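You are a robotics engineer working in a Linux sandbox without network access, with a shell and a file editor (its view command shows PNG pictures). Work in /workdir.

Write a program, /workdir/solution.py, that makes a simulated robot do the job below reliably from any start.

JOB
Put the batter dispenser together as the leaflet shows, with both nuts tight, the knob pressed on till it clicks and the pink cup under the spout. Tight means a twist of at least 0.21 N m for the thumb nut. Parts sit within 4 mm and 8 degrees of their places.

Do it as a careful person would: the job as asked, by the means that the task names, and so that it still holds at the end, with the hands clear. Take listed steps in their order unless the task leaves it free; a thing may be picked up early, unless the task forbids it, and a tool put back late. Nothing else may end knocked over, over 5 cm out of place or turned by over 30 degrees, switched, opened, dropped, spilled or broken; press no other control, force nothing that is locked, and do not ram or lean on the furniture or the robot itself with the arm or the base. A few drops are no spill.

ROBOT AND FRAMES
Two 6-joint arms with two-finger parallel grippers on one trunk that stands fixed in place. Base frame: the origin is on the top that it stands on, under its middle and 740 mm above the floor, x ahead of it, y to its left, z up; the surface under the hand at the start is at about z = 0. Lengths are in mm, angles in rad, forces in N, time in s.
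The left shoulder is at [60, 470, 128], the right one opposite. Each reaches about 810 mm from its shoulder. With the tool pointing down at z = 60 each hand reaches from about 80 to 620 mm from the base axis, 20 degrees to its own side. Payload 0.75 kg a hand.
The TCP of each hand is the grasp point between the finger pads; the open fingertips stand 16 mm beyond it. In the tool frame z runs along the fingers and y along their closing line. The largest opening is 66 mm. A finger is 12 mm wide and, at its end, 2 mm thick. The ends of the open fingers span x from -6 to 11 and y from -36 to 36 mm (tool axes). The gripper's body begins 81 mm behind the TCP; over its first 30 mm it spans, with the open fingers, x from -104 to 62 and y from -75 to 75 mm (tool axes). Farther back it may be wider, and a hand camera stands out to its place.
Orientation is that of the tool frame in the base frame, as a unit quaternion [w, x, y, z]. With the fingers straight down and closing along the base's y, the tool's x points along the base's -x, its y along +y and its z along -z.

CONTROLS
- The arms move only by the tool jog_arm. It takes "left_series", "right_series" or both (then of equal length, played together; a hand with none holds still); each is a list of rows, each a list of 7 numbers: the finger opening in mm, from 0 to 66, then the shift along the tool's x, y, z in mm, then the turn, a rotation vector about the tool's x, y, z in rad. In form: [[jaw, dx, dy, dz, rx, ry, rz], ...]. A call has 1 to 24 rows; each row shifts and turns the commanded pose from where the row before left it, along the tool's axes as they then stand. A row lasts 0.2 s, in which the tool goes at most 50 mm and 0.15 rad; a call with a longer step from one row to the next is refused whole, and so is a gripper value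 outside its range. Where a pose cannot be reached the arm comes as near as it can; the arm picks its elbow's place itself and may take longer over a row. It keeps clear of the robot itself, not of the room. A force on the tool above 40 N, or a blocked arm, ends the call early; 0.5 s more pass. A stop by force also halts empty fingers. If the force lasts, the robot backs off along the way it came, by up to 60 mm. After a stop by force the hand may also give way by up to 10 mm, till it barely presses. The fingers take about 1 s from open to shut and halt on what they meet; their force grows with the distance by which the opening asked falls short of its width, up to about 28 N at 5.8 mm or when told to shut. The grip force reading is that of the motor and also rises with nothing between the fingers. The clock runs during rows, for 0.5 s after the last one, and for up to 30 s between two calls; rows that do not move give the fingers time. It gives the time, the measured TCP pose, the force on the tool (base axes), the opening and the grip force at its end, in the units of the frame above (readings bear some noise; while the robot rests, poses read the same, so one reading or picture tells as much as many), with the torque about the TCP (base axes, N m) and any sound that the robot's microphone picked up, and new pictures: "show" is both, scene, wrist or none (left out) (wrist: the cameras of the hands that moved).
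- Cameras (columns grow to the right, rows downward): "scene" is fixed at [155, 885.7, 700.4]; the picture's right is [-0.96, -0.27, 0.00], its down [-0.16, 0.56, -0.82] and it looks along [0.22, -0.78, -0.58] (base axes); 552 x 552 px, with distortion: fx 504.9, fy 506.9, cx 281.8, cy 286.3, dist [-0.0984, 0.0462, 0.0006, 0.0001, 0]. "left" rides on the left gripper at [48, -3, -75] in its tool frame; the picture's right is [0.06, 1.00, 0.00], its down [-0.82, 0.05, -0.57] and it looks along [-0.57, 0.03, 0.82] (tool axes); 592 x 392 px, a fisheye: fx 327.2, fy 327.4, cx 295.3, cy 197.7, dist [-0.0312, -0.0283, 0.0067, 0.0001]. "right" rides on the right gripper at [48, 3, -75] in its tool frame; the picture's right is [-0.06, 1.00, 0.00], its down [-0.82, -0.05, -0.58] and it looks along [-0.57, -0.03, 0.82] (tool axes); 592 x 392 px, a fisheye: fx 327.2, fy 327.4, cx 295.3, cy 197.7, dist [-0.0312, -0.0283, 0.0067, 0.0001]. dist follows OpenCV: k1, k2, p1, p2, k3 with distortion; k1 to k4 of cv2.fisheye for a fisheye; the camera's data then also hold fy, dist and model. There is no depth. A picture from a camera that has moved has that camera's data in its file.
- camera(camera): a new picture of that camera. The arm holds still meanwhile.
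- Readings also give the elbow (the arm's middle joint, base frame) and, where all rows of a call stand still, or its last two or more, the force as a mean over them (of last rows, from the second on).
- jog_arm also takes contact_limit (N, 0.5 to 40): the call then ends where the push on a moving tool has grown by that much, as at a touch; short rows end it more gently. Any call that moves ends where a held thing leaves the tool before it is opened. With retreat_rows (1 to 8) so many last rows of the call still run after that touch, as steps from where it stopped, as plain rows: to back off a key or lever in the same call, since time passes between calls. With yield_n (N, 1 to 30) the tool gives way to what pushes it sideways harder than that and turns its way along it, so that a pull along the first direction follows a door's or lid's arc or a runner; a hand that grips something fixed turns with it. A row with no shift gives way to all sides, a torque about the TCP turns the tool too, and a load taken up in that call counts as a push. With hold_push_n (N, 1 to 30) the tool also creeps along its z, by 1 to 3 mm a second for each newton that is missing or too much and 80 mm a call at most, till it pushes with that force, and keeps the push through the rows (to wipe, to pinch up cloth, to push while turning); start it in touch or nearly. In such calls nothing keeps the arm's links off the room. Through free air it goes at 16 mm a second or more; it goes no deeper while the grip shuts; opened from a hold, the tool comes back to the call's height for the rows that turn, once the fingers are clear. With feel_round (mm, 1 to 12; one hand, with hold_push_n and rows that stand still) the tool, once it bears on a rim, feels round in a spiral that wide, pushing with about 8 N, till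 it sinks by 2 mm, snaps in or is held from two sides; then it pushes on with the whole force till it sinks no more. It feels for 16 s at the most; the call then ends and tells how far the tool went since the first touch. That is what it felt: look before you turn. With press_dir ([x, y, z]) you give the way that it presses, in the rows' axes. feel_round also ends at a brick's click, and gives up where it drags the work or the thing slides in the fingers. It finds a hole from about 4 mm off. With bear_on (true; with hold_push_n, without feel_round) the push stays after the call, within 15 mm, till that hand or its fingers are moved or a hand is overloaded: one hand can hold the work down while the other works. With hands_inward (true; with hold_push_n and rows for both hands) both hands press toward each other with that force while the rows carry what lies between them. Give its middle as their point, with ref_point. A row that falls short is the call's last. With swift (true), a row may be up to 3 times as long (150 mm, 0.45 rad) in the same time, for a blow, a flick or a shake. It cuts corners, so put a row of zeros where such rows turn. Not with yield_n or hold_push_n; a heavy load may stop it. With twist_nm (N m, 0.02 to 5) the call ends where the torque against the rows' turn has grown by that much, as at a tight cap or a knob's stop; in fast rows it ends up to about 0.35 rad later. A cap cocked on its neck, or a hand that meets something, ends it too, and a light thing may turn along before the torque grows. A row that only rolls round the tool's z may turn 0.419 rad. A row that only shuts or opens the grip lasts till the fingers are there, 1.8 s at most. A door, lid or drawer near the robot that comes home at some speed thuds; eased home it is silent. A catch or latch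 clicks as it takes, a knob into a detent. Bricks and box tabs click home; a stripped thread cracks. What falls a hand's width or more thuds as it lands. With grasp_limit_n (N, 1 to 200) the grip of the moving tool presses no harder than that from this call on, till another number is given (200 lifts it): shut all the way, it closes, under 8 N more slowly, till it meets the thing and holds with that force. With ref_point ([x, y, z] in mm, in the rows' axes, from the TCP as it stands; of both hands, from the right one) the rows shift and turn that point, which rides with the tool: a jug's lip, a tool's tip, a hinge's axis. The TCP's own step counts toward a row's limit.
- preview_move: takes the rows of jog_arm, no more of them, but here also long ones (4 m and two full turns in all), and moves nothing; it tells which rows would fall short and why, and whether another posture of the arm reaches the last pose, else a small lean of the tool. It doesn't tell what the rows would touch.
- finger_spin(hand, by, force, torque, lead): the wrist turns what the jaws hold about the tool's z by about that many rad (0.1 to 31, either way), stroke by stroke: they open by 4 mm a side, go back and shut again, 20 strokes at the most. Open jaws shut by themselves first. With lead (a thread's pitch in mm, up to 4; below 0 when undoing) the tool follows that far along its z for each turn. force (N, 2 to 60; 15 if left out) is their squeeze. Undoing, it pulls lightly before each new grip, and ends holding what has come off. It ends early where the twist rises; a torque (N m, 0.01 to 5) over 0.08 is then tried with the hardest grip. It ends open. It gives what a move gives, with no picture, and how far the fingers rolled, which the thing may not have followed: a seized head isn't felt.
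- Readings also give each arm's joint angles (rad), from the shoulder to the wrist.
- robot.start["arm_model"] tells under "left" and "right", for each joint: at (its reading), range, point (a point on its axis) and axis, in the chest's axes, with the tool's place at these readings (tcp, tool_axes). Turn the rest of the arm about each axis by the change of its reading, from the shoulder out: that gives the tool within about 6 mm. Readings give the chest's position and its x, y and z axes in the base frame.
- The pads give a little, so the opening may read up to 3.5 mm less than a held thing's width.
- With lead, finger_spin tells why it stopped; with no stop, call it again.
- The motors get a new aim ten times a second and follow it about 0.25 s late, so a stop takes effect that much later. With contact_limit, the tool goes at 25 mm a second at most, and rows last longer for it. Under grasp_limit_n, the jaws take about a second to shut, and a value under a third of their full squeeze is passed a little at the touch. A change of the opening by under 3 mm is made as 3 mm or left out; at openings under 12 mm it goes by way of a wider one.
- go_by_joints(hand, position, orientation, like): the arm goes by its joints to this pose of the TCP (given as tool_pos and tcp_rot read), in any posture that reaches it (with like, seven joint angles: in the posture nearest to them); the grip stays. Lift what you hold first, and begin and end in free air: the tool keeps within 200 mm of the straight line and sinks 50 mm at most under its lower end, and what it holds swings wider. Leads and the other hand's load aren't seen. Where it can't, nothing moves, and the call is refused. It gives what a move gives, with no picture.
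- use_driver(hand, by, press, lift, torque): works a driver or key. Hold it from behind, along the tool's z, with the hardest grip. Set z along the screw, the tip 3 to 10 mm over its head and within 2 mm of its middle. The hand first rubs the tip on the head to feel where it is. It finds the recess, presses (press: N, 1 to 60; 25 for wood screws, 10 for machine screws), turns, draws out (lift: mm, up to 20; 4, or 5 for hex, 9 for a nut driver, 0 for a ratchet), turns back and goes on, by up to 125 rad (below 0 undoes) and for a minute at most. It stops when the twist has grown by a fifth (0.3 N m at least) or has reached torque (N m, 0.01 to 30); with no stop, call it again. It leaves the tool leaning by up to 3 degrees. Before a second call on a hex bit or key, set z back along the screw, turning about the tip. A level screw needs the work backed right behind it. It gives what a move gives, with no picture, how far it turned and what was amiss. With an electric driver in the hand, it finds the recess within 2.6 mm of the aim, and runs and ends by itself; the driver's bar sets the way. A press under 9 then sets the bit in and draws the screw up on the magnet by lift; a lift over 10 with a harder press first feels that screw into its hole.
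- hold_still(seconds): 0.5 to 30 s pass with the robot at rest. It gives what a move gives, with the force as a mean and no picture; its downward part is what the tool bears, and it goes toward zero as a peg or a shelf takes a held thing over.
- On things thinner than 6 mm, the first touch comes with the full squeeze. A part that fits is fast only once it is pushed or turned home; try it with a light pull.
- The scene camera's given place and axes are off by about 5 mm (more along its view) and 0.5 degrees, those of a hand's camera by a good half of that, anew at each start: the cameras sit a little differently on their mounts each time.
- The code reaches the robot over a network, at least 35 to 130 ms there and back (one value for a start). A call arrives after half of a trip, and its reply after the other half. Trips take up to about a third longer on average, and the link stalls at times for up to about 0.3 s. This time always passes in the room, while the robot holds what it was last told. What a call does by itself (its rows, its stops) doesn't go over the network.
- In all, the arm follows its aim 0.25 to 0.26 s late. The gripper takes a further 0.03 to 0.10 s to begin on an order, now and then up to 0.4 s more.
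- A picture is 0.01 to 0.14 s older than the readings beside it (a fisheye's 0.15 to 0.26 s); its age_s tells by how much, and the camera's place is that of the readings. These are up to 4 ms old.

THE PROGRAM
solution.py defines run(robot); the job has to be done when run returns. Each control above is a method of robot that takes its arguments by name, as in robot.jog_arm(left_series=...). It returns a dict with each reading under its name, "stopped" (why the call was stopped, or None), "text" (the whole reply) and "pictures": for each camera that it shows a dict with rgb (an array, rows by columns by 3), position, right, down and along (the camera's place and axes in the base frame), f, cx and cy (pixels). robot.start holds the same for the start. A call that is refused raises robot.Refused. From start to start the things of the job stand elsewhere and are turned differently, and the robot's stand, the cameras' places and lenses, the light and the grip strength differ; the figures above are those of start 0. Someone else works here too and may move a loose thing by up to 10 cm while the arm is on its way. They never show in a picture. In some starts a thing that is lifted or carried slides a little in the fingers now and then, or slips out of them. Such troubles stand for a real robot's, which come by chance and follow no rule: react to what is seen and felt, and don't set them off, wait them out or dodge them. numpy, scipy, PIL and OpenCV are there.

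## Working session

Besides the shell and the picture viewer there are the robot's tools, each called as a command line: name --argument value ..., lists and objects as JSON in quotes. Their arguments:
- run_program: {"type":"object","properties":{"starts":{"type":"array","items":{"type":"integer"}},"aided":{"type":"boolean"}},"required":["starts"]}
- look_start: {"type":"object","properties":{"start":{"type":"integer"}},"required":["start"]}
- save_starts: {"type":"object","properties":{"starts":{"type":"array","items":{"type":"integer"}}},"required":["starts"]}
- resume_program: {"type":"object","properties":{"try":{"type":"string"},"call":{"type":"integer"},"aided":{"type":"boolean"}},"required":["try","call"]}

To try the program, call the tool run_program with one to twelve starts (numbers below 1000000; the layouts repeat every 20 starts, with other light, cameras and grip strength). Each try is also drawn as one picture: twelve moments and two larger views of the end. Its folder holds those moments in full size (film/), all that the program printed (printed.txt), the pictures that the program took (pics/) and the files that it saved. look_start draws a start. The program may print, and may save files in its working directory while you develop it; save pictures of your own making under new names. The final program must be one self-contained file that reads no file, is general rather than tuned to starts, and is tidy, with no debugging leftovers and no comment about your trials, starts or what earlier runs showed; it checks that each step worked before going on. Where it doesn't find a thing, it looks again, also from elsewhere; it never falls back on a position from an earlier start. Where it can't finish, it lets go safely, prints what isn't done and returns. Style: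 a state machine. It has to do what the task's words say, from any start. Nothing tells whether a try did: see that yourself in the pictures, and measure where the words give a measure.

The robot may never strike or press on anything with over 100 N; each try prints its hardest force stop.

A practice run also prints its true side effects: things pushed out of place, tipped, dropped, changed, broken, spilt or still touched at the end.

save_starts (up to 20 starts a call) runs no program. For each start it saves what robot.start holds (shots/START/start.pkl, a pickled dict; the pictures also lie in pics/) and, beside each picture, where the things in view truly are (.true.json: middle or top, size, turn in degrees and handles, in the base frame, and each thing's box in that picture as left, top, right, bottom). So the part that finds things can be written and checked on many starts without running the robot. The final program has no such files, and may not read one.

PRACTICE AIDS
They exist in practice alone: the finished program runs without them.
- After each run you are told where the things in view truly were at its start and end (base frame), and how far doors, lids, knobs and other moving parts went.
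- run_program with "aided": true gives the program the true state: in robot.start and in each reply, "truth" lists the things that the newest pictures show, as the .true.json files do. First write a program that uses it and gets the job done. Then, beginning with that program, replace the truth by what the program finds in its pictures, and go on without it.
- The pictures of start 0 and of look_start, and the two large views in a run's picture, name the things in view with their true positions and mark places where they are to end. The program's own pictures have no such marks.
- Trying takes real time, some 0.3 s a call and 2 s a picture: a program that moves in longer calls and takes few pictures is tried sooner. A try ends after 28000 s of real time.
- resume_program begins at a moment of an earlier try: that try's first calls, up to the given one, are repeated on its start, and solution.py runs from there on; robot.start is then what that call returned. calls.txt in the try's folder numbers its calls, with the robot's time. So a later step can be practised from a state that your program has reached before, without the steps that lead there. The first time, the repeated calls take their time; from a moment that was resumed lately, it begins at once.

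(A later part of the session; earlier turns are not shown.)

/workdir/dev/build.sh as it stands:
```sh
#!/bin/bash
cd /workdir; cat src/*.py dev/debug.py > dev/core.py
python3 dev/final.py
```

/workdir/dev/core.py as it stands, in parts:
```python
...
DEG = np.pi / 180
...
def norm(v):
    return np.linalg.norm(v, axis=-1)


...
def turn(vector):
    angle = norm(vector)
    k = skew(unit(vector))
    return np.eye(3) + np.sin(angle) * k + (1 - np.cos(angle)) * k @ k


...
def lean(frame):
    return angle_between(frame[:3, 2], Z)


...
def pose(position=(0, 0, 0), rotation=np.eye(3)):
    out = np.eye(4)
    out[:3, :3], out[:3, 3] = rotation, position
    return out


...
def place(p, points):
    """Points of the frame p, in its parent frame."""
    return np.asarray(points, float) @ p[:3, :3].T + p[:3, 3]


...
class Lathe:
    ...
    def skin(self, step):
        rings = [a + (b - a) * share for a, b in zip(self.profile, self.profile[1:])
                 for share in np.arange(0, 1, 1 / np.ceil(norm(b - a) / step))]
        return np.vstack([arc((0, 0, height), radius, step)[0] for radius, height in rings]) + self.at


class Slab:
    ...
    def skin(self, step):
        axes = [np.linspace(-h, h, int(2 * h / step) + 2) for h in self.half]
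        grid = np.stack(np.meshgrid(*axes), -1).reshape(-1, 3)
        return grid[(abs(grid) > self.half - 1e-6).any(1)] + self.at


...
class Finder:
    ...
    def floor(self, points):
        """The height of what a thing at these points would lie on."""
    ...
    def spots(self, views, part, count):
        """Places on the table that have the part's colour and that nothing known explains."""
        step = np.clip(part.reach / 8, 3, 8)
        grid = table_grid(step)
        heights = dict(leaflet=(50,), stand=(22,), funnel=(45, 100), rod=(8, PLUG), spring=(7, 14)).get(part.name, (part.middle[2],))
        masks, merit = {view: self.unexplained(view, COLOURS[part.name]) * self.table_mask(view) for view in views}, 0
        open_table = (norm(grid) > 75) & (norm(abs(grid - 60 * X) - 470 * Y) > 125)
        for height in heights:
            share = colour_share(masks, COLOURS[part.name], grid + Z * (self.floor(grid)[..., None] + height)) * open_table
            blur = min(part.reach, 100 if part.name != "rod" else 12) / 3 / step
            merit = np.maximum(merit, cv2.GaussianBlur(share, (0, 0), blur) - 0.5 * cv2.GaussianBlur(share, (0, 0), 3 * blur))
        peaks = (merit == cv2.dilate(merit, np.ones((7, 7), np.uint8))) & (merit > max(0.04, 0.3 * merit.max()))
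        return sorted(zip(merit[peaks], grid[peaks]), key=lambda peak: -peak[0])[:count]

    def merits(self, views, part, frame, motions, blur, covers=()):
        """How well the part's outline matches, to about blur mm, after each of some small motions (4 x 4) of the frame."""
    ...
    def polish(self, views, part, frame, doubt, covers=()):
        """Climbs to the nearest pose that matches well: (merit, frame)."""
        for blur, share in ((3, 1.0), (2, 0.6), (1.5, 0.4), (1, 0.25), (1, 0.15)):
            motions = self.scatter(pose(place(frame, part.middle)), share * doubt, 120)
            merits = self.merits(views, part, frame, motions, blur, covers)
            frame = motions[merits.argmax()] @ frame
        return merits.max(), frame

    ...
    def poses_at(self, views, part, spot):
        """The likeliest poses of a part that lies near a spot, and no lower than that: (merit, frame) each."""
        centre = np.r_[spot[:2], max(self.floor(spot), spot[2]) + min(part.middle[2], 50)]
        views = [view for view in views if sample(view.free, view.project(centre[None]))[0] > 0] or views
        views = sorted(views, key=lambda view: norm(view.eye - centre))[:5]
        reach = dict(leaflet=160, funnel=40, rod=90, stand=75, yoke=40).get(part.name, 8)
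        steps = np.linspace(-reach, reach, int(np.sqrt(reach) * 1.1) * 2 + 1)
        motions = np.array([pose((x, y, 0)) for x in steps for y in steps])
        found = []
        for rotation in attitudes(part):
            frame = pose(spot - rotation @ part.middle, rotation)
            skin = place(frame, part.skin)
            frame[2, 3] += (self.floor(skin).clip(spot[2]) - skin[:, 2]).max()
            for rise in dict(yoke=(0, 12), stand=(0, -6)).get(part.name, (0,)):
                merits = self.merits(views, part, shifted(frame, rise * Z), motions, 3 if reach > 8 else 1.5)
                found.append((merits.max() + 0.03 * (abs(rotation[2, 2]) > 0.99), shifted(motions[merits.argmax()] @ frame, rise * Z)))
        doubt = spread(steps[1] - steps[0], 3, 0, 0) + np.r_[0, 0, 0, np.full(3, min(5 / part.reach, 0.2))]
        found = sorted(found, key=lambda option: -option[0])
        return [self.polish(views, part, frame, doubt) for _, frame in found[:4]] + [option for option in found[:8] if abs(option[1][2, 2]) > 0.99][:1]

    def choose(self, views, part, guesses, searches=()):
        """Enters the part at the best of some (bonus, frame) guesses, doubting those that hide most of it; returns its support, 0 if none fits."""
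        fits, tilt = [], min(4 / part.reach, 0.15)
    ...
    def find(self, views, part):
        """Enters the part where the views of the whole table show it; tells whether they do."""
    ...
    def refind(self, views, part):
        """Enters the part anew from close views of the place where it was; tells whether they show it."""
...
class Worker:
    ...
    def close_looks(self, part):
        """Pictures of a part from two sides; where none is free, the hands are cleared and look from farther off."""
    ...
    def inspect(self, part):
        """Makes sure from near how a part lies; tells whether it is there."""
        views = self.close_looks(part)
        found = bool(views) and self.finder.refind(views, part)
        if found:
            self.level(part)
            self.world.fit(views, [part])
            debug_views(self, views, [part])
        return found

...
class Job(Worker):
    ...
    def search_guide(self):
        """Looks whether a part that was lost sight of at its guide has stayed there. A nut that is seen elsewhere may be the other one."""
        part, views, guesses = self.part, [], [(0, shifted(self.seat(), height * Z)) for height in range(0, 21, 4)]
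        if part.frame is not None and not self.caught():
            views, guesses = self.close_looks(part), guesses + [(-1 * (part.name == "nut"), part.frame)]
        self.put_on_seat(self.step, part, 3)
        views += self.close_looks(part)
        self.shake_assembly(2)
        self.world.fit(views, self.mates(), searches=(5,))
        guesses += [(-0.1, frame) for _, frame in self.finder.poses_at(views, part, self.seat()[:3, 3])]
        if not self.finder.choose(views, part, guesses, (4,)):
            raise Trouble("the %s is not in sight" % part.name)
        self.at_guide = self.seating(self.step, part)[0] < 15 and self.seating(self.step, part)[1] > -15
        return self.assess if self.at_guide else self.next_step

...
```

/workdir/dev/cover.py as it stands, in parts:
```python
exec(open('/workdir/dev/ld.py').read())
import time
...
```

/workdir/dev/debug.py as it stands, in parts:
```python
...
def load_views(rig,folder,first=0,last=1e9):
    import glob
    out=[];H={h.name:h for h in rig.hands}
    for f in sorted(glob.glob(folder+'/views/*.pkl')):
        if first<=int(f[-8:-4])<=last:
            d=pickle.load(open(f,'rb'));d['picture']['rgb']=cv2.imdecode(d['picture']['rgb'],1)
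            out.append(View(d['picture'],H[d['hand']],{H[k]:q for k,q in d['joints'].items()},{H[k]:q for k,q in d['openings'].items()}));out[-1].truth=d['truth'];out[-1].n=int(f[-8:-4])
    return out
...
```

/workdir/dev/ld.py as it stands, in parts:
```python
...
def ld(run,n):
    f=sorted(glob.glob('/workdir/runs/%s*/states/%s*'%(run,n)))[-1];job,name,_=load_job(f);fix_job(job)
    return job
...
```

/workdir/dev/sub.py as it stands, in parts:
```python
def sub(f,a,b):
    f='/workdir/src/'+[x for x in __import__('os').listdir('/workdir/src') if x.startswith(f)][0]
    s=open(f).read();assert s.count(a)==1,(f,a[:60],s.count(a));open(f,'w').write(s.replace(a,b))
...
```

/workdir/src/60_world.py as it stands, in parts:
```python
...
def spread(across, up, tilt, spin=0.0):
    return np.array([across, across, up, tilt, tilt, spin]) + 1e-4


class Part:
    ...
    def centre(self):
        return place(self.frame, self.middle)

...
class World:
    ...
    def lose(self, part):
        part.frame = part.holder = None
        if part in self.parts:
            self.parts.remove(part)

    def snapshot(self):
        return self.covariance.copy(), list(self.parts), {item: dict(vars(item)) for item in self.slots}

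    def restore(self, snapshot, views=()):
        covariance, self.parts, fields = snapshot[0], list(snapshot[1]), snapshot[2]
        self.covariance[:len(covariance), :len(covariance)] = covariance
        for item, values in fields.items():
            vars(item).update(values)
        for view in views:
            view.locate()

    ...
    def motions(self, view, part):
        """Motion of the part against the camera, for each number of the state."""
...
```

View /workdir/view/a.jpg

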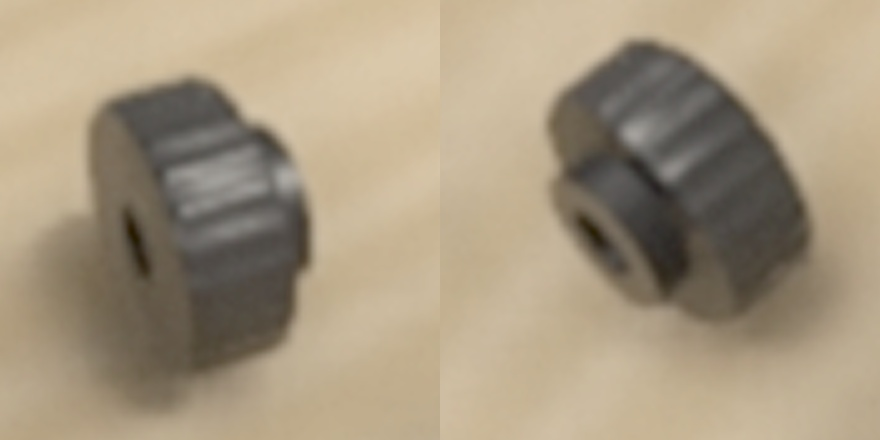

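```bash
cd /workdir; cat > /tmp/n1.py <<'EOF'
exec(open('/workdir/dev/ld.py').read())
for st,a,b in (('0194_next_step',151,194),('0246_next_step',203,246),('0299_next_step',256,299)):
    j=ld('056_start214',st)
    views=load_views(j.rig,'/workdir/runs/056_start214',a,b)
    p=j.part;j.world.lose(p)
    sp=j.finder.spots(views,p,6)
    print(st,[(round(float(t),2),s[:2]) for t,s in sp])
    for t,s in sp:
        if norm(s[:2]-[402,175])<25:
            print([(round(m,2),round(lean(f)/DEG),place(f,p.middle)) for m,f in j.finder.poses_at(views,p,s)])
    print(j.finder.find(views,p))
j=ld('056_start214','0246_search_guide')
views=load_views(j.rig,'/workdir/runs/056_start214',246,256)[:2]
print(j.finder.refind(views,j.part))
EOF
OMP_NUM_THREADS=1 python3 /tmp/n1.py; cat src/30_parts.py
```

```text
0194_next_step [(0.48, array([ -92., -428.])), (0.45, array([-95., 424.])), (0.37, array([406., 175.])), (0.35, array([ -68., -422.])), (0.34, array([-62., 412.])), (0.3, array([-77., 466.]))]
[(np.float64(0.5), 14, array([402.7, 180. ,  24.4])), (np.float64(0.51), 14, array([403. , 179.8,  24.6])), (np.float64(0.49), 24, array([403.2, 177.1,  22.9])), (np.float64(0.51), 19, array([403.4, 180.2,  24.6])), (np.float64(0.46), 0, array([403.3, 180.3,  20.5]))]
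      nut bonus 0.05 support 0.48 126 [ -86.  -436.5   -2.8] tilt 25
      nut bonus 0.04 support 0.48 122 [ -89.1 -435.6   -1.3] tilt 31
      nut bonus 0.03 support 0.45 107 [-83.9 425.7   0.7] tilt 30
      nut bonus 0.02 support 0.22 115 [ -83.7 -436.9    7.1] tilt 1
      nut bonus 0.02 support 0.32 126 [-80.5 416.8  18.6] tilt 90
True
0246_next_step [(0.43, array([ -92., -422.])), (0.41, array([ -71., -419.])), (0.37, array([403., 175.])), (0.36, array([-98., 421.])), (0.32, array([-62., 409.])), (0.21, array([-77., 460.]))]
[(np.float64(0.49), 15, array([403.9, 178.5,  22. ])), (np.float64(0.49), 12, array([403. , 178.7,  22.6])), (np.float64(0.5), 16, array([403. , 179.2,  24.2])), (np.float64(0.47), 25, array([404.1, 177.6,  21.2])), (np.float64(0.44), 0, array([403. , 177.7,  20.5]))]
      nut bonus 0.04 support 0.58 159 [ -78.6 -422.2    4.4] tilt 24
      nut bonus 0.03 support 0.49 540 [403.5 179.4  23.9] tilt 16
      nut bonus 0.03 support 0.49 532 [403.8 180.3  22.9] tilt 16
      nut bonus 0.03 support 0.50 541 [403.7 179.8  23.5] tilt 18
      nut bonus 0.03 support 0.52 577 [404.5 178.4  23.5] tilt 31
True
0299_next_step [(0.54, array([ -71., -431.])), (0.49, array([-74., 460.])), (0.44, array([-80., 421.])), (0.34, array([403., 175.])), (0.31, array([-89., 535.])), (0.22, array([ 481., -305.]))]
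[(np.float64(0.53), 20, array([403.5, 179.4,  22.4])), (np.float64(0.52), 14, array([403.6, 178.9,  21.4])), (np.float64(0.52), 14, array([403.8, 178.4,  22.2])), (np.float64(0.49), 18, array([404.2, 178.4,  22.1])), (np.float64(0.48), 0, array([403. , 177.7,  20.5]))]
      nut bonus 0.03 support 0.54 220 [ -59.6 -429.3    1.3] tilt 20
      nut bonus 0.03 support 0.55 220 [ -61.2 -428.9    1.4] tilt 19
      nut bonus 0.03 support 0.17 150 [-72.5 461.1  18.5] tilt 138
      nut bonus 0.03 support 0.38 209 [ -62.  -431.2    6.1] tilt 4
      nut bonus 0.02 support 0.31 127 [-79.  427.7  -2.5] tilt 40
True
      nut bonus 0.00 support 0.37 221 [405.5 178.8  22. ] tilt 16
      nut bonus 0.00 support 0.34 215 [402.8 177.   16.9] tilt 21
      nut bonus 0.00 support 0.34 235 [398.9 177.8  23.6] tilt 28
      nut bonus 0.00 support 0.36 237 [399.2 179.   23. ] tilt 27
      nut bonus 0.00 support 0.34 224 [398.6 178.9  20. ] tilt 24
      nut bonus 0.00 support 0.33 218 [403.  180.2  20.5] tilt 1
      nut bonus 0.00 support 0.33 224 [404.5 180.3  24.1] tilt 20
False
# ---------------------------------------------------------------------------- parts
# A part's frame has its origin in the middle of its foot and z along its axis.

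BOARD_HALF, BOARD_TOP = np.array([160.0, 400.0]), 12.0
PLATE_HALF, PLATE_TOP, POST_SPAN, POST_TOP, STUD_TOP = np.array([115.0, 65.0]), 25.0, 95.0, 160.0, 181.0
YOKE_THICKNESS, FLANGE, FUNNEL_TOP, PLUG, COLLAR_TOP, ROD_TOP, LID_SKIRT = 8.0, 95.5, 135.0, 39.0, 102.0, 186.0, 7.5

LEAFLET_LEAN = 28.7 * DEG

SMALL = ("cup", "nut", "knob", "spring", "lid")
COLOURS = dict(leaflet="pale", stand="pale", yoke="blue", lid="blue", funnel="steel", rod="red", knob="red", cup="pink",
               nut="black", spring="glint")

# The pads take a part at a point that lies depth beyond the TCP, with their tips above low, or by up to rise higher.
# They squeeze with force, across the part's axis or on its ends. To mount the part, they have to lean from its axis
# by one of the pitches (degrees); a grip that has none only serves to move it.
Grip = collections.namedtuple("Grip", "point width depth low rise pitches force on_ends", defaults=[(), 200, False])
GRIPS = {
    "stand": [Grip((POST_SPAN, 0, 148), 16, 0, 100, 0, (25, 35, 45, 55, 65, 75))],
    "cup": [Grip((0, 0, 26), 48, 3, 11, 4, (0, 15, 30, 45, 55), 8), Grip((0, 0, 8), 40, 8, -50, 4, (), 8)],
    "yoke": [Grip((0, 52.8, 4), 14.4, 10, -2, 5, (0, 15, 30, 40))],
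    "nut": [Grip((0, 0, 11.5), 31, 8, 3.5, 7, (0,)), Grip((0, 0, 8.5), 17, 12, -50, 4, on_ends=True)],
    "funnel": [Grip((0, 44.3, 133), 4, -3, 105, 0, (0, 15, 30, 40)), Grip((0, 0, 20), 17.8, 8, -50, 6)],
    "rod": [Grip((0, 0, 168), 8, 2, 140, 13, (15, 30, 45, 60, 75, 90))] + [Grip((0, 0, height), 8, 2, -50, 13) for height in (125, 72, 14)],
    "spring": [Grip((0, 0, 18), 14.6, 7, 7, 8, (20, 30, 40, 50, 60, 75, 90)), Grip((0, 0, 10), 14.6, 9, 0, 6, (50, 60, 75, 90)),
               Grip((0, 0, 14), 25, 12, -50, 3, (), 3, True)],
    "lid": [Grip((0, 0, 22), 26, 8, 14.5, 0, (15, 25, 35, 45))],
    "knob": [Grip((0, 0, 17), 30, 6, 7, 8, (0, 15, 25, 35, 45, 55)), Grip((0, 0, 12.5), 25, 12, -50, 4, on_ends=True)],
}


def tube(bore, radius, height, at):
    return Lathe([(bore, 0), (radius, 0), (radius, height), (bore, height), (bore, 0)], at)


def board_solids():
    holders = [tube(6.7, 16.6, 26.6, (100, -185, BOARD_TOP)), tube(9.3, 20, 27.8, (60, -300, BOARD_TOP)), tube(0, 3.7, 8, (-20, -185, BOARD_TOP))]
    strips = [Slab((4, 30, 6), (x, 286, BOARD_TOP + 6)) for x in (-77, 47)]
    return [Slab(np.r_[BOARD_HALF, BOARD_TOP / 2], BOARD_TOP / 2 * Z, 1)] + holders + strips


def leaflet_solids():
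    prop = Hull([(x, y, z) for x, z in ((2, 2), (2, 294), (165, 90)) for y in (-208, 208)])
    return [Slab((0.5, 210, 148), (0.5, 0, 148)), prop]


def stand_solids():
    post = [(0, PLATE_TOP), (7.9, PLATE_TOP), (7.9, POST_TOP), (3.85, POST_TOP), (3.85, 179.5), (3, STUD_TOP), (0, STUD_TOP)]
    return [Slab((115, 65, 7.5), 17.5 * Z, 2), tube(21.6, 24.7, 7.5, PLATE_TOP * Z),
            Lathe(post, POST_SPAN * X, soft=(4,)), Lathe(post, -POST_SPAN * X, soft=(4,))]


def cup_solids():
    return [Lathe([(0, 0), (18.4, 0), (23.9, 28.7), (25.25, 29.5), (25, 30.5), (22.7, 30), (17.6, 1.4), (0, 1.4)], soft=(2, 3, 4))]


def yoke_solids():
    return [Lozenge(60, 16, POST_SPAN, 45.6, 4.45, YOKE_THICKNESS)]


def nut_solids():
    return [Lathe([(4.1, 0), (7.9, 0), (7.9, 6.2), (15.5, 6.2), (15.5, 17), (4, 17), (4.1, 0)])]


def funnel_solids():
    return [Lathe([(6, 0), (8.9, 0), (8.9, 31), (45, 79.2), (45, FLANGE), (51, FLANGE), (51, 97.6), (45, 97.6), (45, 133.3), (46.25, 134.6),
                   (44.75, FUNNEL_TOP), (43.8, 134.7), (44, 79), (6, 31), (6, 0)], soft=(2, 3, 8, 9, 10, 12, 13))]


def rod_solids():
    return [Lathe([(0, 0), (3.9, 0), (3.9, 28.9), (8.55, 34.3), (8.55, 44.7), (3.9, 48.7), (3.9, 98.9), (8.85, 98.9),
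                   (8.85, COLLAR_TOP), (3.9, COLLAR_TOP), (3.9, 183.8), (2.7, ROD_TOP), (0, ROD_TOP)], soft=(3, 4))]


def coil_solids(phase):
    """The spring as it is seen from very near."""
    turns = np.linspace(0, 7.5, 1000)
    angles = 2 * np.pi * turns + phase
    return [Wire(np.c_[6.8 * np.cos(angles), 6.8 * np.sin(angles), np.interp(turns, (0.6, 6.9), (0.88, 27.12))], 0.7)]


def spring_solids():
    wire = 0.65 * np.array([(np.cos(angle), np.sin(angle)) for angle in np.arange(9) * np.pi / 4])
    return [Lathe(wire + (6.7, height), soft=range(9)) for height in (1.35, 26.6)] + [Lathe([(7.35, 1.85), (7.35, 25.1)])]


def lid_solids():
    return [Lathe([(4.85, 0), (40.6, 0), (43, LID_SKIRT), (47, LID_SKIRT), (47, 11.5), (12.9, 11.5), (12.9, 29.6), (4.85, 29.6), (4.85, 0)])]


def knob_solids():
    return [Lathe([(0, 16), (4.3, 16), (4.3, 0), (8.9, 0), (8.9, 12), (15, 12), (15, 21.9), (12, 25), (0, 25), (0, 16)], soft=(1,))]


SOLIDS = dict(board=board_solids, leaflet=leaflet_solids, stand=stand_solids, cup=cup_solids, yoke=yoke_solids, nut=nut_solids,
              funnel=funnel_solids, rod=rod_solids, spring=spring_solids, lid=lid_solids, knob=knob_solids)


# -------------------------------------------------------------- the robot's own shape

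FINGERTIP, WIDEST, LINK_RADII = 16.0, 66.0, (50.0, 42.0)
HAND_BODY = [Hull.box((-27, 27), (-77, 77), (-112, -76)), Hull.box((25, 63), (-16, 16), (-100, -68)),
             Hull.box((-116, -25), (-28, 28), (-162, -95)), Hull.box((-37, 37), (-36, 36), (-235, -112))]
FINGER = [(-3, 0, FINGERTIP), (8, 0, FINGERTIP), (-3, 2.5, FINGERTIP), (8, 2.5, FINGERTIP),
          (-28, 4, -43), (24, 4, -43), (-28, 26, -43), (24, 26, -43), (-28, 4, -80), (28, 4, -80), (-28, 27, -80), (28, 27, -80)]


@functools.lru_cache(None)
def finger_hulls(opening):
    return [Hull([(x, side * (opening / 2 + y), z) for x, y, z in FINGER]) for side in (-1, 1)]


def segment_gap(points, a, b):
    share = np.clip((points - a) @ (b - a) / ((b - a) @ (b - a)), 0, 1)
    return norm(points - a - share[:, None] * (b - a))


def arm_hides(frames, opening, points, eye):
    """Which of the points an arm with these link frames hides from the eye."""
    hidden = np.zeros(len(points), bool)
    for hull in finger_hulls(round(opening)) + HAND_BODY:
        hidden |= hull.hides(local(frames[6], points), local(frames[6], eye), 1.5)
    way, far = unit(points - eye), norm(points - eye)
    for a, b, radius in zip(frames[1:3], frames[2:4], LINK_RADII):
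        knots = line(a[:3, 3], b[:3, 3], 30)[0] - eye
        along = way @ knots.T
        hidden |= ((norm(knots) ** 2 - along ** 2 < radius ** 2) & (along > 0) & (along < far[:, None])).any(1)
    return hidden


def arm_skin(frames, opening):
    """Points on an arm with these link frames."""
    points = [place(frames[6], hull.skin(12)) for hull in finger_hulls(round(opening)) + HAND_BODY]
    for a, b, radius in zip(frames[1:3], frames[2:4], LINK_RADII):
        way = b[:3, 3] - a[:3, 3]
        sleeve = Lathe([(0, -radius), (radius, -20), (radius, norm(way) + 20), (0, norm(way) + radius)])
        points.append(place(pose(a[:3, 3], swing(Z, way)), sleeve.skin(25)))
    return np.vstack(points)
```

```bash
cd /workdir; cat > /tmp/n2.py <<'EOF'
exec(open('/workdir/dev/ld.py').read())
j=ld('056_start214','0246_search_guide')
views=load_views(j.rig,'/workdir/runs/056_start214',246,256)[:2]
part=j.part;F=j.finder
print(part.centre(),[t for t in (views[0].truth or []) if 'nut' in t['name']])
spot=part.centre()*[1,1,0]
reach=8;steps=np.linspace(-reach,reach,7);motions=np.array([pose((x,y,0)) for x in steps for y in steps])
for tilt in (0,22,48,75,90,100,135,180):
    found=[]
    for heading in np.linspace(0,2*np.pi,1+int(17*np.sin(tilt*DEG)),endpoint=False):
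        rotation=turn(Z*heading)@turn(Y*tilt*DEG)
        frame=pose(spot-rotation@part.middle,rotation);skin=place(frame,part.skin)
        frame[2,3]+=(F.floor(skin).clip(spot[2])-skin[:,2]).max()
        m=F.merits(views,part,frame,motions,1.5);found.append((m.max(),motions[m.argmax()]@frame))
    m,f=max(found,key=lambda o:o[0])
    doubt=spread(steps[1]-steps[0],3,0,0)+np.r_[0,0,0,np.full(3,0.2)]
    m2,f2=F.polish(views,part,f,doubt)
    print(tilt,'%.3f'%m,place(f,part.middle),'-> %.3f'%m2,place(f2,part.middle),round(lean(f2)/DEG))
    s=j.world.snapshot();F.choose(views,part,[(0,f2)],(4,));j.world.restore(s,views)
EOF
OMP_NUM_THREADS=1 python3 /tmp/n2.py; cat src/50_view.py
```

```text
[404.2 180.2  22.5] [{'name': 'thumb nut', 'centre': [119.0, 159.0, 9.0], 'size': [31.0, 31.0, 17.0], 'yaw': 144.0, 'tilt': 0, 'foot_top_z': [0.0, 17.0]}, {'name': 'thumb nut', 'centre': [402.0, 175.0, 28.0], 'size': [31.0, 31.0, 17.0], 'yaw': -13.0, 'tilt': 90, 'foot_top_z': [12.0, 44.0]}]
0 0.362 [401.6 180.2  20.5] -> 0.466 [402.1 177.7  15.8] 17
      nut bonus 0.00 support 0.34 215 [402.8 177.   16.9] tilt 21
22 0.378 [401.6 180.2  22.7] -> 0.470 [399.  179.2  19.6] 22
      nut bonus 0.00 support 0.37 223 [398.6 178.8  20. ] tilt 24
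48 0.394 [401.6 177.5  25. ] -> 0.493 [398.9 178.2  22.2] 29
      nut bonus 0.00 support 0.37 234 [399.2 178.8  22.9] tilt 27
75 0.336 [401.6 177.5  27.5] -> 0.595 [401.4 176.3  29.2] 90
      nut bonus 0.00 support 0.65 289 [401.1 176.5  29.2] tilt 88
90 0.378 [401.6 177.5  27.4] -> 0.589 [401.2 176.5  29.3] 87
      nut bonus 0.00 support 0.67 289 [401.1 176.5  29.1] tilt 88
100 0.311 [401.6 174.8  28.6] -> 0.594 [401.1 176.2  29.4] 89
      nut bonus 0.00 support 0.63 290 [401.1 176.5  29.2] tilt 89
135 0.274 [401.6 177.5  28.9] -> 0.332 [404.3 178.6  27. ] 159
      nut bonus 0.00 support 0.39 320 [404.5 179.6  27.1] tilt 157
180 0.271 [404.2 177.5  20.5] -> 0.340 [404.8 178.4  27.2] 162
      nut bonus 0.00 support 0.40 323 [405.1 179.2  27.5] tilt 159
# ------------------------------------------------------------------------- pictures

COARSE = 5
GREEN, WOOD = np.array([-0.22, -0.13]), np.array([0.13, -0.27])


def sample(image, pixels):
    flat = np.asarray(pixels, np.float32).reshape(-1, 2)
    padded = np.vstack([flat, np.zeros((256 - len(flat) % 256, 2), np.float32)]).reshape(-1, 256, 2)
    out = cv2.remap(image, padded, None, cv2.INTER_LINEAR, borderMode=cv2.BORDER_REPLICATE)
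    return out.reshape(padded.size // 2, -1)[:len(flat)].reshape(pixels.shape[:-1] + image.shape[2:])


def structure(image, blur):
    """The direction of the edges at each pixel, at twice its angle, and their energy."""
    gx, gy = [np.atleast_3d(cv2.Sobel(image, cv2.CV_32F, i, 1 - i, scale=1 / 8)) for i in (1, 0)]
    return cv2.GaussianBlur(np.dstack([(gx * gx - gy * gy).sum(2), 2 * (gx * gy).sum(2), (gx * gx + gy * gy).sum(2)]), (0, 0), blur)


def colour_cast(counts, near, reach):
    """How far the two commonest hues (logarithms of red and blue over green) lie from those of the table and the board."""
    counts = np.sqrt(cv2.GaussianBlur(counts.astype(np.float32), (0, 0), 2.5) + 1)
    steps = np.arange(-reach, reach + 0.005, 0.01)
    casts = near + np.stack(np.meshgrid(steps, steps), -1).reshape(-1, 2)
    return casts[np.argmax(np.prod([sample(counts, 100 * (hue + casts + 1)) for hue in (GREEN, WOOD)], 0))]


def camera_pose(picture):
    u, _, v = np.linalg.svd(np.c_[picture["right"], picture["down"], picture["along"]])
    return pose(picture["position"], u @ v)


class View:
    """One picture of a hand's camera, with the postures and openings of the arms, and a small shake of its own."""

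    def __init__(self, picture, owner, joints, openings):
        self.owner, self.joints, self.openings = owner, joints, openings
        self.rgb, self.distortion, self.shake = np.asarray(picture["rgb"]), np.array(picture["dist"], float), np.eye(4)
        self.focal, self.centre = np.array([picture["f"], picture["fy"]]), np.array([picture["cx"], picture["cy"]])
        self.image = cv2.GaussianBlur(16 * np.sqrt(self.rgb.astype(np.float32) + 8), (0, 0), 0.7)
        self.free = np.zeros(self.rgb.shape[:2], np.float32)
        self.free[3:-3, 3:-3] = 1
        self.locate()
        self.mask_fingers()

    def locate(self):
        self.pose = self.owner.tool(self.joints[self.owner]) @ self.owner.mount @ self.shake
        self.eye = self.pose[:3, 3]

    def mask_fingers(self):
        rows, columns = np.indices(self.free.shape)
        hidden = (np.hypot(columns - self.centre[0], rows - self.centre[1]) > 0.95 * self.focal[0]).astype(np.uint8)
        for hull in finger_hulls(round(self.openings[self.owner])):
            points = local(self.owner.mount, hull.skin(4))
            points = points[points[:, 2] > 0.3 * norm(points)]
            if len(points) > 2:
                cv2.fillConvexPoly(hidden, cv2.convexHull(self.pixels(points).round().astype(np.int32)), 1)
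        self.free *= 1 - cv2.dilate(hidden, np.ones((7, 7), np.uint8))

    def pixels(self, points):
        k, radius = self.distortion, norm(points[..., :2]) + 1e-9
        angle = np.minimum(np.arctan2(radius, points[..., 2]), 1.5)
        s = angle * angle
        gain = angle * (1 + s * (k[0] + s * (k[1] + s * (k[2] + s * k[3])))) / radius
        return points[..., :2] * gain[..., None] * self.focal + self.centre

    def project(self, points):
        return self.pixels(local(self.pose, points))

    def normals(self, points, tangents):
        pixels = self.project(points)
        along = unit(self.project(points + 0.1 * tangents) - pixels)
        return pixels, np.stack([along[..., 1], -along[..., 0]], -1)

    def slopes(self, points, normals):
        """Pixels along the normals for each motion of the points about the origin."""
        moved = self.project(points[:, None] + 0.01 * np.eye(3)) - self.project(points)[:, None]
        gain = (moved * normals[:, None]).sum(2) / 0.01
        return np.c_[gain, np.cross(points, gain)]

    def tints(self):
        """A mask, 0 to 255, for each colour of the scene."""
        logs = np.log(cv2.GaussianBlur(self.rgb.astype(np.float32), (0, 0), 0.8) + 4)
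        hues = logs[..., ::2] - logs[..., 1:2]
        level = logs.max(2) - np.percentile(logs.max(2)[self.free > 0], 70)
        counts = np.histogram2d(*hues[(level > -0.6) & (self.free > 0)].T[::-1], 201, [(-1.005, 1.005)] * 2)[0]
        self.owner.hues += counts
        warm, cool = (hues - colour_cast(counts, colour_cast(self.owner.hues, 0, 0.55), 0.04)).transpose(2, 0, 1)
        lit, yellow = level > -0.85, warm - cool
        neutral = (abs(yellow) < 0.25) & (warm > -0.11) & (warm < 0.25)
        masks = dict(green=lit & (warm < -0.13) & (cool < 0.02), wood=lit & (yellow > 0.25) & (warm < 0.4) & (cool < -0.12),
                     pale=neutral & (level > -0.45), steel=neutral, black=~lit & (abs(warm) < 0.3) & (abs(yellow) < 0.3),
                     blue=(level > -1.2) & (yellow < -0.35), red=(warm > 0.45) & (cool < 0.12 * warm) & (cool > -0.3 * warm),
                     pink=(warm > 0.3) & (cool > 0.1 * warm))
        tensor = structure(logs.mean(2, keepdims=True), 1.5)
        masks["glint"] = np.clip(np.sqrt((tensor[..., 2] - norm(tensor[..., :2])).clip(0) / 2) / 0.02 - 0.6, 0, 1)
        return {name: (255 * mask * self.free).astype(np.uint8) for name, mask in masks.items()}

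    def shores(self):
        """A picture whose only edges lie between wood and table."""
        green, wood = [cv2.distanceTransform((cv2.blur(self.tints[name], (5, 5)) < 178).astype(np.uint8), cv2.DIST_L2, 3)
                       for name in ("green", "wood")]
        return np.clip(green - wood, -3, 3)[..., None] * 10

    def edges(self, pixels, normals, reach):
        """Distance along each normal to the likeliest edge, and that edge's strength."""
        image = self.image if reach < COARSE else self.shores
        span = int(np.ceil(2 * reach)) + 2
        steps = np.arange(-span, span + 0.1, 0.5)
        across = pixels[:, None] + steps[:, None] * normals[:, None]
        along = (normals[:, ::-1] * [-1, 1])[:, None]
        profile = sum(sample(image, across + k * along) for k in (-1, 0, 1)) / 3
        strength, steps = norm(profile[:, 2:] - profile[:, :-2]), steps[2:-2]
        a, b, c = strength[:, :-2], strength[:, 1:-1], strength[:, 2:]
        merit = np.where((b > a) & (b >= c), b / (b + 10) * np.exp(-0.5 * (steps / reach) ** 2), 0)
        best = (np.arange(len(pixels)), merit.argmax(1))
        a, b, c = a[best], b[best], c[best]
        return steps[best[1]] + 0.25 * (a - c) / np.minimum(a - 2 * b + c, -1e-6), np.where(merit[best] > 0, b, 0)

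    @functools.lru_cache(30)
    def grain(self, blur, glint):
        tensor = structure(cv2.GaussianBlur(self.tints["glint"].astype(np.float32), (0, 0), 2) / 6.4 if glint else self.image, 0.7)
        return cv2.GaussianBlur(tensor[..., :2] / (tensor[..., 2:] + 25) * self.free[..., None], (0, 0), blur)

    def agreement(self, pixels, normals, blur, glint=False):
        """How well the picture's edges near the pixels lie across the normals, -1 to 1."""
        grain = sample(self.grain(blur, glint), pixels)
        nx, ny = normals[..., 0], normals[..., 1]
        return grain[..., 0] * (nx * nx - ny * ny) + grain[..., 1] * 2 * nx * ny

    def match(self, pixels, normals, search, glint):
        """Slides an outline over the picture, whole if the search is wide, else side by side: distances and weights."""
        steps = np.linspace(-search, search, 25 if search > 8 else 17)
        shifts = np.stack(np.meshgrid(steps, steps), -1).reshape(-1, 2)
        merits = self.agreement(pixels + shifts[:, None], normals, 1.5 if search > 8 else 0.5, glint)
        out = pixels - pixels.mean(0)
        sides = (np.arctan2(out[:, 1], out[:, 0]) * 3 / np.pi + 3).astype(int) * (search <= 8 and len(pixels) > 90)
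        miss, weight = np.zeros((2, len(pixels)))
        for side in np.unique(sides):
            merit = merits[:, sides == side].mean(1) * (1 - 0.1 * (norm(shifts) / search) ** 2)
            miss[sides == side] = normals[sides == side] @ shifts[merit.argmax()]
            weight[sides == side] = 0.1 * max(merit.max() - 0.15, 0)
        return miss, weight
```

```bash
cd /workdir; cat dev/sub.py; cat > /tmp/e1.py <<'EOF'
exec(open('/workdir/dev/sub.py').read())
sub('78','''        open_table = (norm(grid) > 75) & (norm(abs(grid - 60 * X) - 470 * Y) > 125)
''','''        open_table = (norm(grid) > 75) & (np.hypot((grid[..., 0] - 60).clip(0), abs(grid[..., 1]) - 470) > 125)
''')
sub('78','''        found = sorted(found, key=lambda option: -option[0])
        return [self.polish(views, part, frame, doubt) for _, frame in found[:4]] + [option for option in found[:8] if abs(option[1][2, 2]) > 0.99][:1]
''','''        found = sorted(found, key=lambda option: -option[0])
        best_of_each_tilt = np.unique([round(frame[2, 2], 2) for _, frame in found], return_index=True)[1]
        polished = [self.polish(views, part, found[rank][1], doubt) for rank in sorted({0, 1, 2, 3, *best_of_each_tilt})]
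        return sorted(polished, key=lambda option: -option[0])[:4] + [option for option in found[:8] if abs(option[1][2, 2]) > 0.99][:1]
''')
sub('90','''            views, guesses = self.close_looks(part), guesses + [(-1 * (part.name == "nut"), part.frame)]
''','''            views = self.close_looks(part)
            if views and self.finder.refind(views, part):
                guesses.append((-1 * (part.name == "nut"), part.frame))
''')
EOF
python3 /tmp/e1.py; bash dev/build.sh; OMP_NUM_THREADS=1 python3 /tmp/n1.py; cat src/60_world.py | sed -n 1,213p
```

```text
def sub(f,a,b):
    f='/workdir/src/'+[x for x in __import__('os').listdir('/workdir/src') if x.startswith(f)][0]
    s=open(f).read();assert s.count(a)==1,(f,a[:60],s.count(a));open(f,'w').write(s.replace(a,b))
def between(f,a,b,new):
    """replaces from the start of a up to (not including) b"""
    f='/workdir/src/'+[x for x in __import__('os').listdir('/workdir/src') if x.startswith(f)][0]
    s=open(f).read();assert s.count(a)==1,(f,a,s.count(a));i=s.index(a);j=len(s) if b is None else s.index(b,i+1);open(f,'w').write(s[:i]+new+s[j:])
unused []
undefined set()
2559 lines; longest 152
0194_next_step [(0.37, array([406., 175.])), (0.22, array([ 481., -302.])), (0.13, array([478., 373.]))]
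[(np.float64(0.51), 19, array([403.4, 180.2,  24.6])), (np.float64(0.51), 14, array([403. , 179.8,  24.6])), (np.float64(0.5), 14, array([402.7, 180. ,  24.4])), (np.float64(0.5), 90, array([401.7, 175.8,  28. ])), (np.float64(0.46), 0, array([403.3, 180.3,  20.5]))]
      nut bonus 0.04 support 0.47 416 [403.1 179.8  23.6] tilt 13
      nut bonus 0.03 support 0.48 433 [404.3 181.4  23. ] tilt 17
      nut bonus 0.03 support 0.67 572 [401.8 176.   27.8] tilt 91
      nut bonus 0.03 support 0.48 449 [404.5 179.2  22.2] tilt 24
      nut bonus 0.03 support 0.50 429 [403.5 181.4  22.1] tilt 7
True
0246_next_step [(0.37, array([403., 175.]))]
[(np.float64(0.5), 16, array([403. , 179.2,  24.2])), (np.float64(0.49), 15, array([403.9, 178.5,  22. ])), (np.float64(0.49), 12, array([403. , 178.7,  22.6])), (np.float64(0.48), 158, array([401.4, 179. ,  30.7])), (np.float64(0.44), 0, array([403. , 177.7,  20.5]))]
      nut bonus 0.03 support 0.50 542 [403.5 179.5  23.9] tilt 17
      nut bonus 0.03 support 0.49 538 [403.2 179.2  23.9] tilt 17
      nut bonus 0.03 support 0.48 579 [404.4 176.8  21.4] tilt 30
      nut bonus 0.03 support 0.49 751 [401.2 179.5  31.2] tilt 156
      nut bonus 0.03 support 0.45 530 [402.5 179.4  23.6] tilt 7
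True
0299_next_step [(0.34, array([403., 175.])), (0.22, array([ 481., -305.])), (0.14, array([478., 355.]))]
[(np.float64(0.53), 20, array([403.5, 179.4,  22.4])), (np.float64(0.52), 91, array([401.7, 175.7,  28.3])), (np.float64(0.52), 14, array([403.6, 178.9,  21.4])), (np.float64(0.52), 14, array([403.8, 178.4,  22.2])), (np.float64(0.48), 0, array([403. , 177.7,  20.5]))]
      nut bonus 0.03 support 0.46 374 [403.7 180.1  22.3] tilt 10
      nut bonus 0.03 support 0.49 367 [403.7 179.4  22.8] tilt 17
      nut bonus 0.03 support 0.77 422 [401.6 175.7  28.1] tilt 92
      nut bonus 0.03 support 0.57 366 [403.4 180.7  24.2] tilt 30
      nut bonus 0.03 support 0.50 372 [402.4 179.2  22.6] tilt 4
True
      nut bonus 0.00 support 0.37 221 [405.5 178.8  22. ] tilt 16
      nut bonus 0.00 support 0.63 288 [401.1 176.5  29.2] tilt 88
      nut bonus 0.00 support 0.66 290 [401.1 176.4  29.2] tilt 88
      nut bonus 0.00 support 0.34 235 [398.9 177.8  23.6] tilt 28
      nut bonus 0.00 support 0.36 237 [399.2 179.   23. ] tilt 27
      nut bonus 0.00 support 0.33 218 [403.  180.2  20.5] tilt 1
      nut bonus 0.00 support 0.33 224 [404.5 180.3  24.1] tilt 20
True
# ------------------------------------------------------------------------ the world

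SEEN, PROPPED_SEEN, CLEARLY_SEEN = 0.47, 0.55, 0.72


def spread(across, up, tilt, spin=0.0):
    return np.array([across, across, up, tilt, tilt, spin]) + 1e-4


class Part:
    """A rigid thing. Its frame is given in the world, or in the tool of the arm that holds it; its mark is the middle of its colour."""

    def __init__(self, name):
        self.name, self.solids, self.grip = name, SOLIDS[name](), GRIPS.get(name, [None])[0]
        self.skin = np.vstack([solid.skin(5 if self.grip else 12) for solid in self.solids])
        self.middle = (self.skin.min(0) + self.skin.max(0)) / 2
        self.reach, self.mark = norm(self.skin - self.middle).max(), PLUG * Z if name == "rod" else self.middle
        self.frame, self.holder, self.held_solids = None, None, self.solids

    def shape(self):
        return self.solids if self.holder is None else self.held_solids

    def glints(self):
        """A loose spring is known by its texture rather than by its outline."""
        return self.name == "spring" and self.holder is None

    def least_support(self):
        """How much of its outline has to lie on edges where it is expected; a black nut and a loose spring show less."""
        return SEEN - 0.09 * (self.name == "nut" or self.glints())

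    def absorb(self, step):
        self.frame = nudged(self.frame @ pose(self.middle), step) @ pose(-self.middle)

    def pose_at(self, joints):
        return self.frame if self.holder is None else self.holder.tool(joints[self.holder]) @ self.frame

    def centre(self):
        return place(self.frame, self.middle)

    def spins(self):
        """The turns about its axis that leave the part as it is."""
        count = 2 if self.name in ("stand", "yoke") else 24
        return [pose(0 * Z, turn(Z * 2 * np.pi * i / count)) for i in range(count)]

    def hides(self, at, points, eye):
        points, eye = local(at, points), local(at, eye)
        way = unit(points - eye)
        near = norm(np.cross(way, self.middle - eye)) < self.reach
        hidden = np.zeros(len(points), bool)
        if near.any():
            hidden[near] = np.any([solid.hides(points[near], eye) for solid in self.shape()], 0)
        return hidden

    def outline(self, at, eye, spacing):
        """Points, spacing rad apart, and tangents of the outline that the part does not hide itself."""
        step = spacing * max(norm(local(at, eye) - self.middle), 60)
        points, tangents = joined([solid.outline(local(at, eye), step) for solid in self.shape()])
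        points, tangents = place(at, points), tangents @ at[:3, :3].T
        shown = ~self.hides(at, points, eye)
        return points[shown], tangents[shown]


class World:
    """Kalman filter over the arms' corrections and the parts' poses."""

    def __init__(self):
        self.slots, self.covariance, self.parts = {}, np.zeros((0, 0)), []

    def enter(self, item, spread):
        """Gives an item of the state a fresh uncertainty, a vector of spreads or a covariance."""
        size = len(self.covariance)
        if item not in self.slots:
            self.slots[item] = np.arange(size, size + len(spread))
            self.covariance = np.pad(self.covariance, (0, len(spread)))
        self.covariance[self.slots[item]] = self.covariance[:, self.slots[item]] = 0
        self.loosen(item, spread)

    def loosen(self, item, spread):
        spread = np.asarray(spread, float)
        self.covariance[np.ix_(self.slots[item], self.slots[item])] += np.diag(spread ** 2) if spread.ndim == 1 else spread

    def loosen_together(self, parts, spread):
        """Allows for a common motion of some parts, about the first one's origin and along the world's axes."""
        motion = twists(pose(parts[0].frame[:3, 3])) * spread
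        steps = np.vstack([twists(inverse(part.frame @ pose(part.middle))) @ motion for part in parts])
        slots = np.concatenate([self.slots[part] for part in parts])
        self.covariance[np.ix_(slots, slots)] += steps @ steps.T

    def put(self, part, frame, spread, holder=None):
        """Sets a part's frame; spread is along and about the axes of that frame's parent."""
        part.frame, part.holder = frame, holder
        axes = np.kron(np.eye(2), frame[:3, :3].T)
        self.enter(part, axes @ np.diag(np.square(spread)) @ axes.T)
        if part not in self.parts:
            self.parts.append(part)

    def attach(self, part, base, offset, spread):
        """Sets a part at an offset from its base, sharing that one's uncertainty."""
        self.put(part, base.frame @ offset, spread)
        link = twists(inverse(part.frame @ pose(part.middle)) @ base.frame @ pose(base.middle))
        own, shared = self.slots[part], link @ self.covariance[self.slots[base]]
        self.covariance[own] += shared
        self.covariance[:, own] += shared.T
        self.loosen(part, shared[:, self.slots[base]] @ link.T)

    def lose(self, part):
        part.frame = part.holder = None
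        if part in self.parts:
            self.parts.remove(part)

    def snapshot(self):
        return self.covariance.copy(), list(self.parts), {item: dict(vars(item)) for item in self.slots}

    def restore(self, snapshot, views=()):
        covariance, self.parts, fields = snapshot[0], list(snapshot[1]), snapshot[2]
        self.covariance[:len(covariance), :len(covariance)] = covariance
        for item, values in fields.items():
            vars(item).update(values)
        for view in views:
            view.locate()

    def visible(self, view, part, at=None, spacing=3.0):
        """Points, pixels and normals of the part's outline, as far as nothing hides it."""
        points, tangents = part.outline(part.pose_at(view.joints) if at is None else at, view.eye, spacing / view.focal[0])
        pixels, normals = view.normals(points, tangents)
        shown = sample(view.free, pixels) > 0.99
        shown[shown] = self.in_sight(view.owner, view.eye, points[shown], part, view.joints, view.openings)
        return points[shown], pixels[shown], normals[shown]

    def in_sight(self, owner, eye, points, but, joints, openings):
        shown = np.ones(len(points), bool)
        for other in self.parts:
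            if other is not but and shown.any():
                shown[shown] = ~other.hides(other.pose_at(joints), points[shown] + 3 * Z * (other.name == "board"), eye)
        for arm in joints:
            if arm is not owner and shown.any():
                shown[shown] = ~arm_hides(arm.links(joints[arm]), openings[arm], points[shown], eye)
        return shown

    def motions(self, view, part):
        """Motion of the part against the camera, for each number of the state."""
        out = np.zeros((6, len(self.covariance)))
        out[:, self.slots[part]] = twists(part.pose_at(view.joints) @ pose(part.middle))
        if part.holder is not None:
            out[:, self.slots[part.holder]] = part.holder.sensitivity(view.joints[part.holder], False)
        out[:, self.slots[view.owner]] -= view.owner.sensitivity(view.joints[view.owner], True)
        return out

    def support(self, views, part, at=None):
        """The share of the part's visible outline that lies on edges, and its number of points."""
        found = []
        for view in views:
            _, pixels, normals = self.visible(view, part, at)
            if len(pixels):
                miss, strength = view.edges(pixels, normals, 1.0)
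                found.extend((abs(miss) < 0.9) & (strength > 3))
        return np.mean(found) if found else 0.0, len(found)

    def fit(self, views, parts, reaches=(2.5, 1.5, 1, 1), searches=()):
        """Updates the state from the parts' outlines: first searched for so many pixels, then led to the edges within reach."""
        items = [item for item in self.slots if not isinstance(item, Part) or item.frame is not None]
        size = len(self.covariance)
        prior = np.linalg.inv(self.covariance)
        shake_prior = np.diag(np.repeat([0.15, 0.0005], 3) ** -2.0)
        total, shakes = np.zeros(size), [np.zeros(6) for _ in views]
        for view in views:
            view.shake = np.eye(4)
            view.locate()
        for reach, search in [(search / 2, search) for search in searches] + [(reach, 0) for reach in reaches]:
            terms = [self.edge_terms(view, parts, reach, search) for view in views]
            step, shake_steps = np.zeros(size), [np.zeros(6) for _ in views]
            for _ in range(3):
                information, pull, backs = prior.copy(), -prior @ total, []
                for rows, shake, shake_step in zip(terms, shakes, shake_steps):
                    both, push = np.zeros((size + 6, size + 6)), np.zeros(size + 6)
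                    for slopes, motion, miss, weight in rows:
                        rest = miss - slopes @ (motion @ np.r_[step, shake_step])
                        weight = weight / (1 + (rest / (0.6 * reach)) ** 2) ** (1 if search else 2)
                        both += motion.T @ (slopes.T @ (slopes * weight[:, None])) @ motion
                        push += motion.T @ (slopes.T @ (weight * miss))
                    ease = np.linalg.inv(both[size:, size:] + shake_prior)
                    link, own = both[:size, size:], push[size:] - shake_prior @ shake
                    information += both[:size, :size] - link @ ease @ link.T
                    pull += push[:size] - link @ ease @ own
                    backs.append((ease, link, own))
                step = np.linalg.solve(information, pull)
                shake_steps = [ease @ (own - link.T @ step) for ease, link, own in backs]
            total += step
            for item in items:
                item.absorb(step[self.slots[item]])
            for view, shake, shake_step in zip(views, shakes, shake_steps):
                shake += shake_step
                view.shake = nudged(view.shake, shake_step)
                view.locate()
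        covariance = np.linalg.inv(information)
        self.covariance = (covariance + covariance.T) / 2

    def edge_terms(self, view, parts, reach, search):
        rows = []
        for part in parts:
            points, pixels, normals = self.visible(view, part)
            if len(points) < 8:
                continue
            if search:
                miss, weight = view.match(pixels, normals, search, part.glints())
            else:
                miss, strength = view.edges(pixels, normals, reach)
                weight = strength / (strength + 8) / reach ** 2 / (1 + len(points) / 120)
            motion = np.c_[self.motions(view, part), -twists(view.pose)]
            rows.append((view.slopes(points, normals), motion, miss, weight))
        return rows
```

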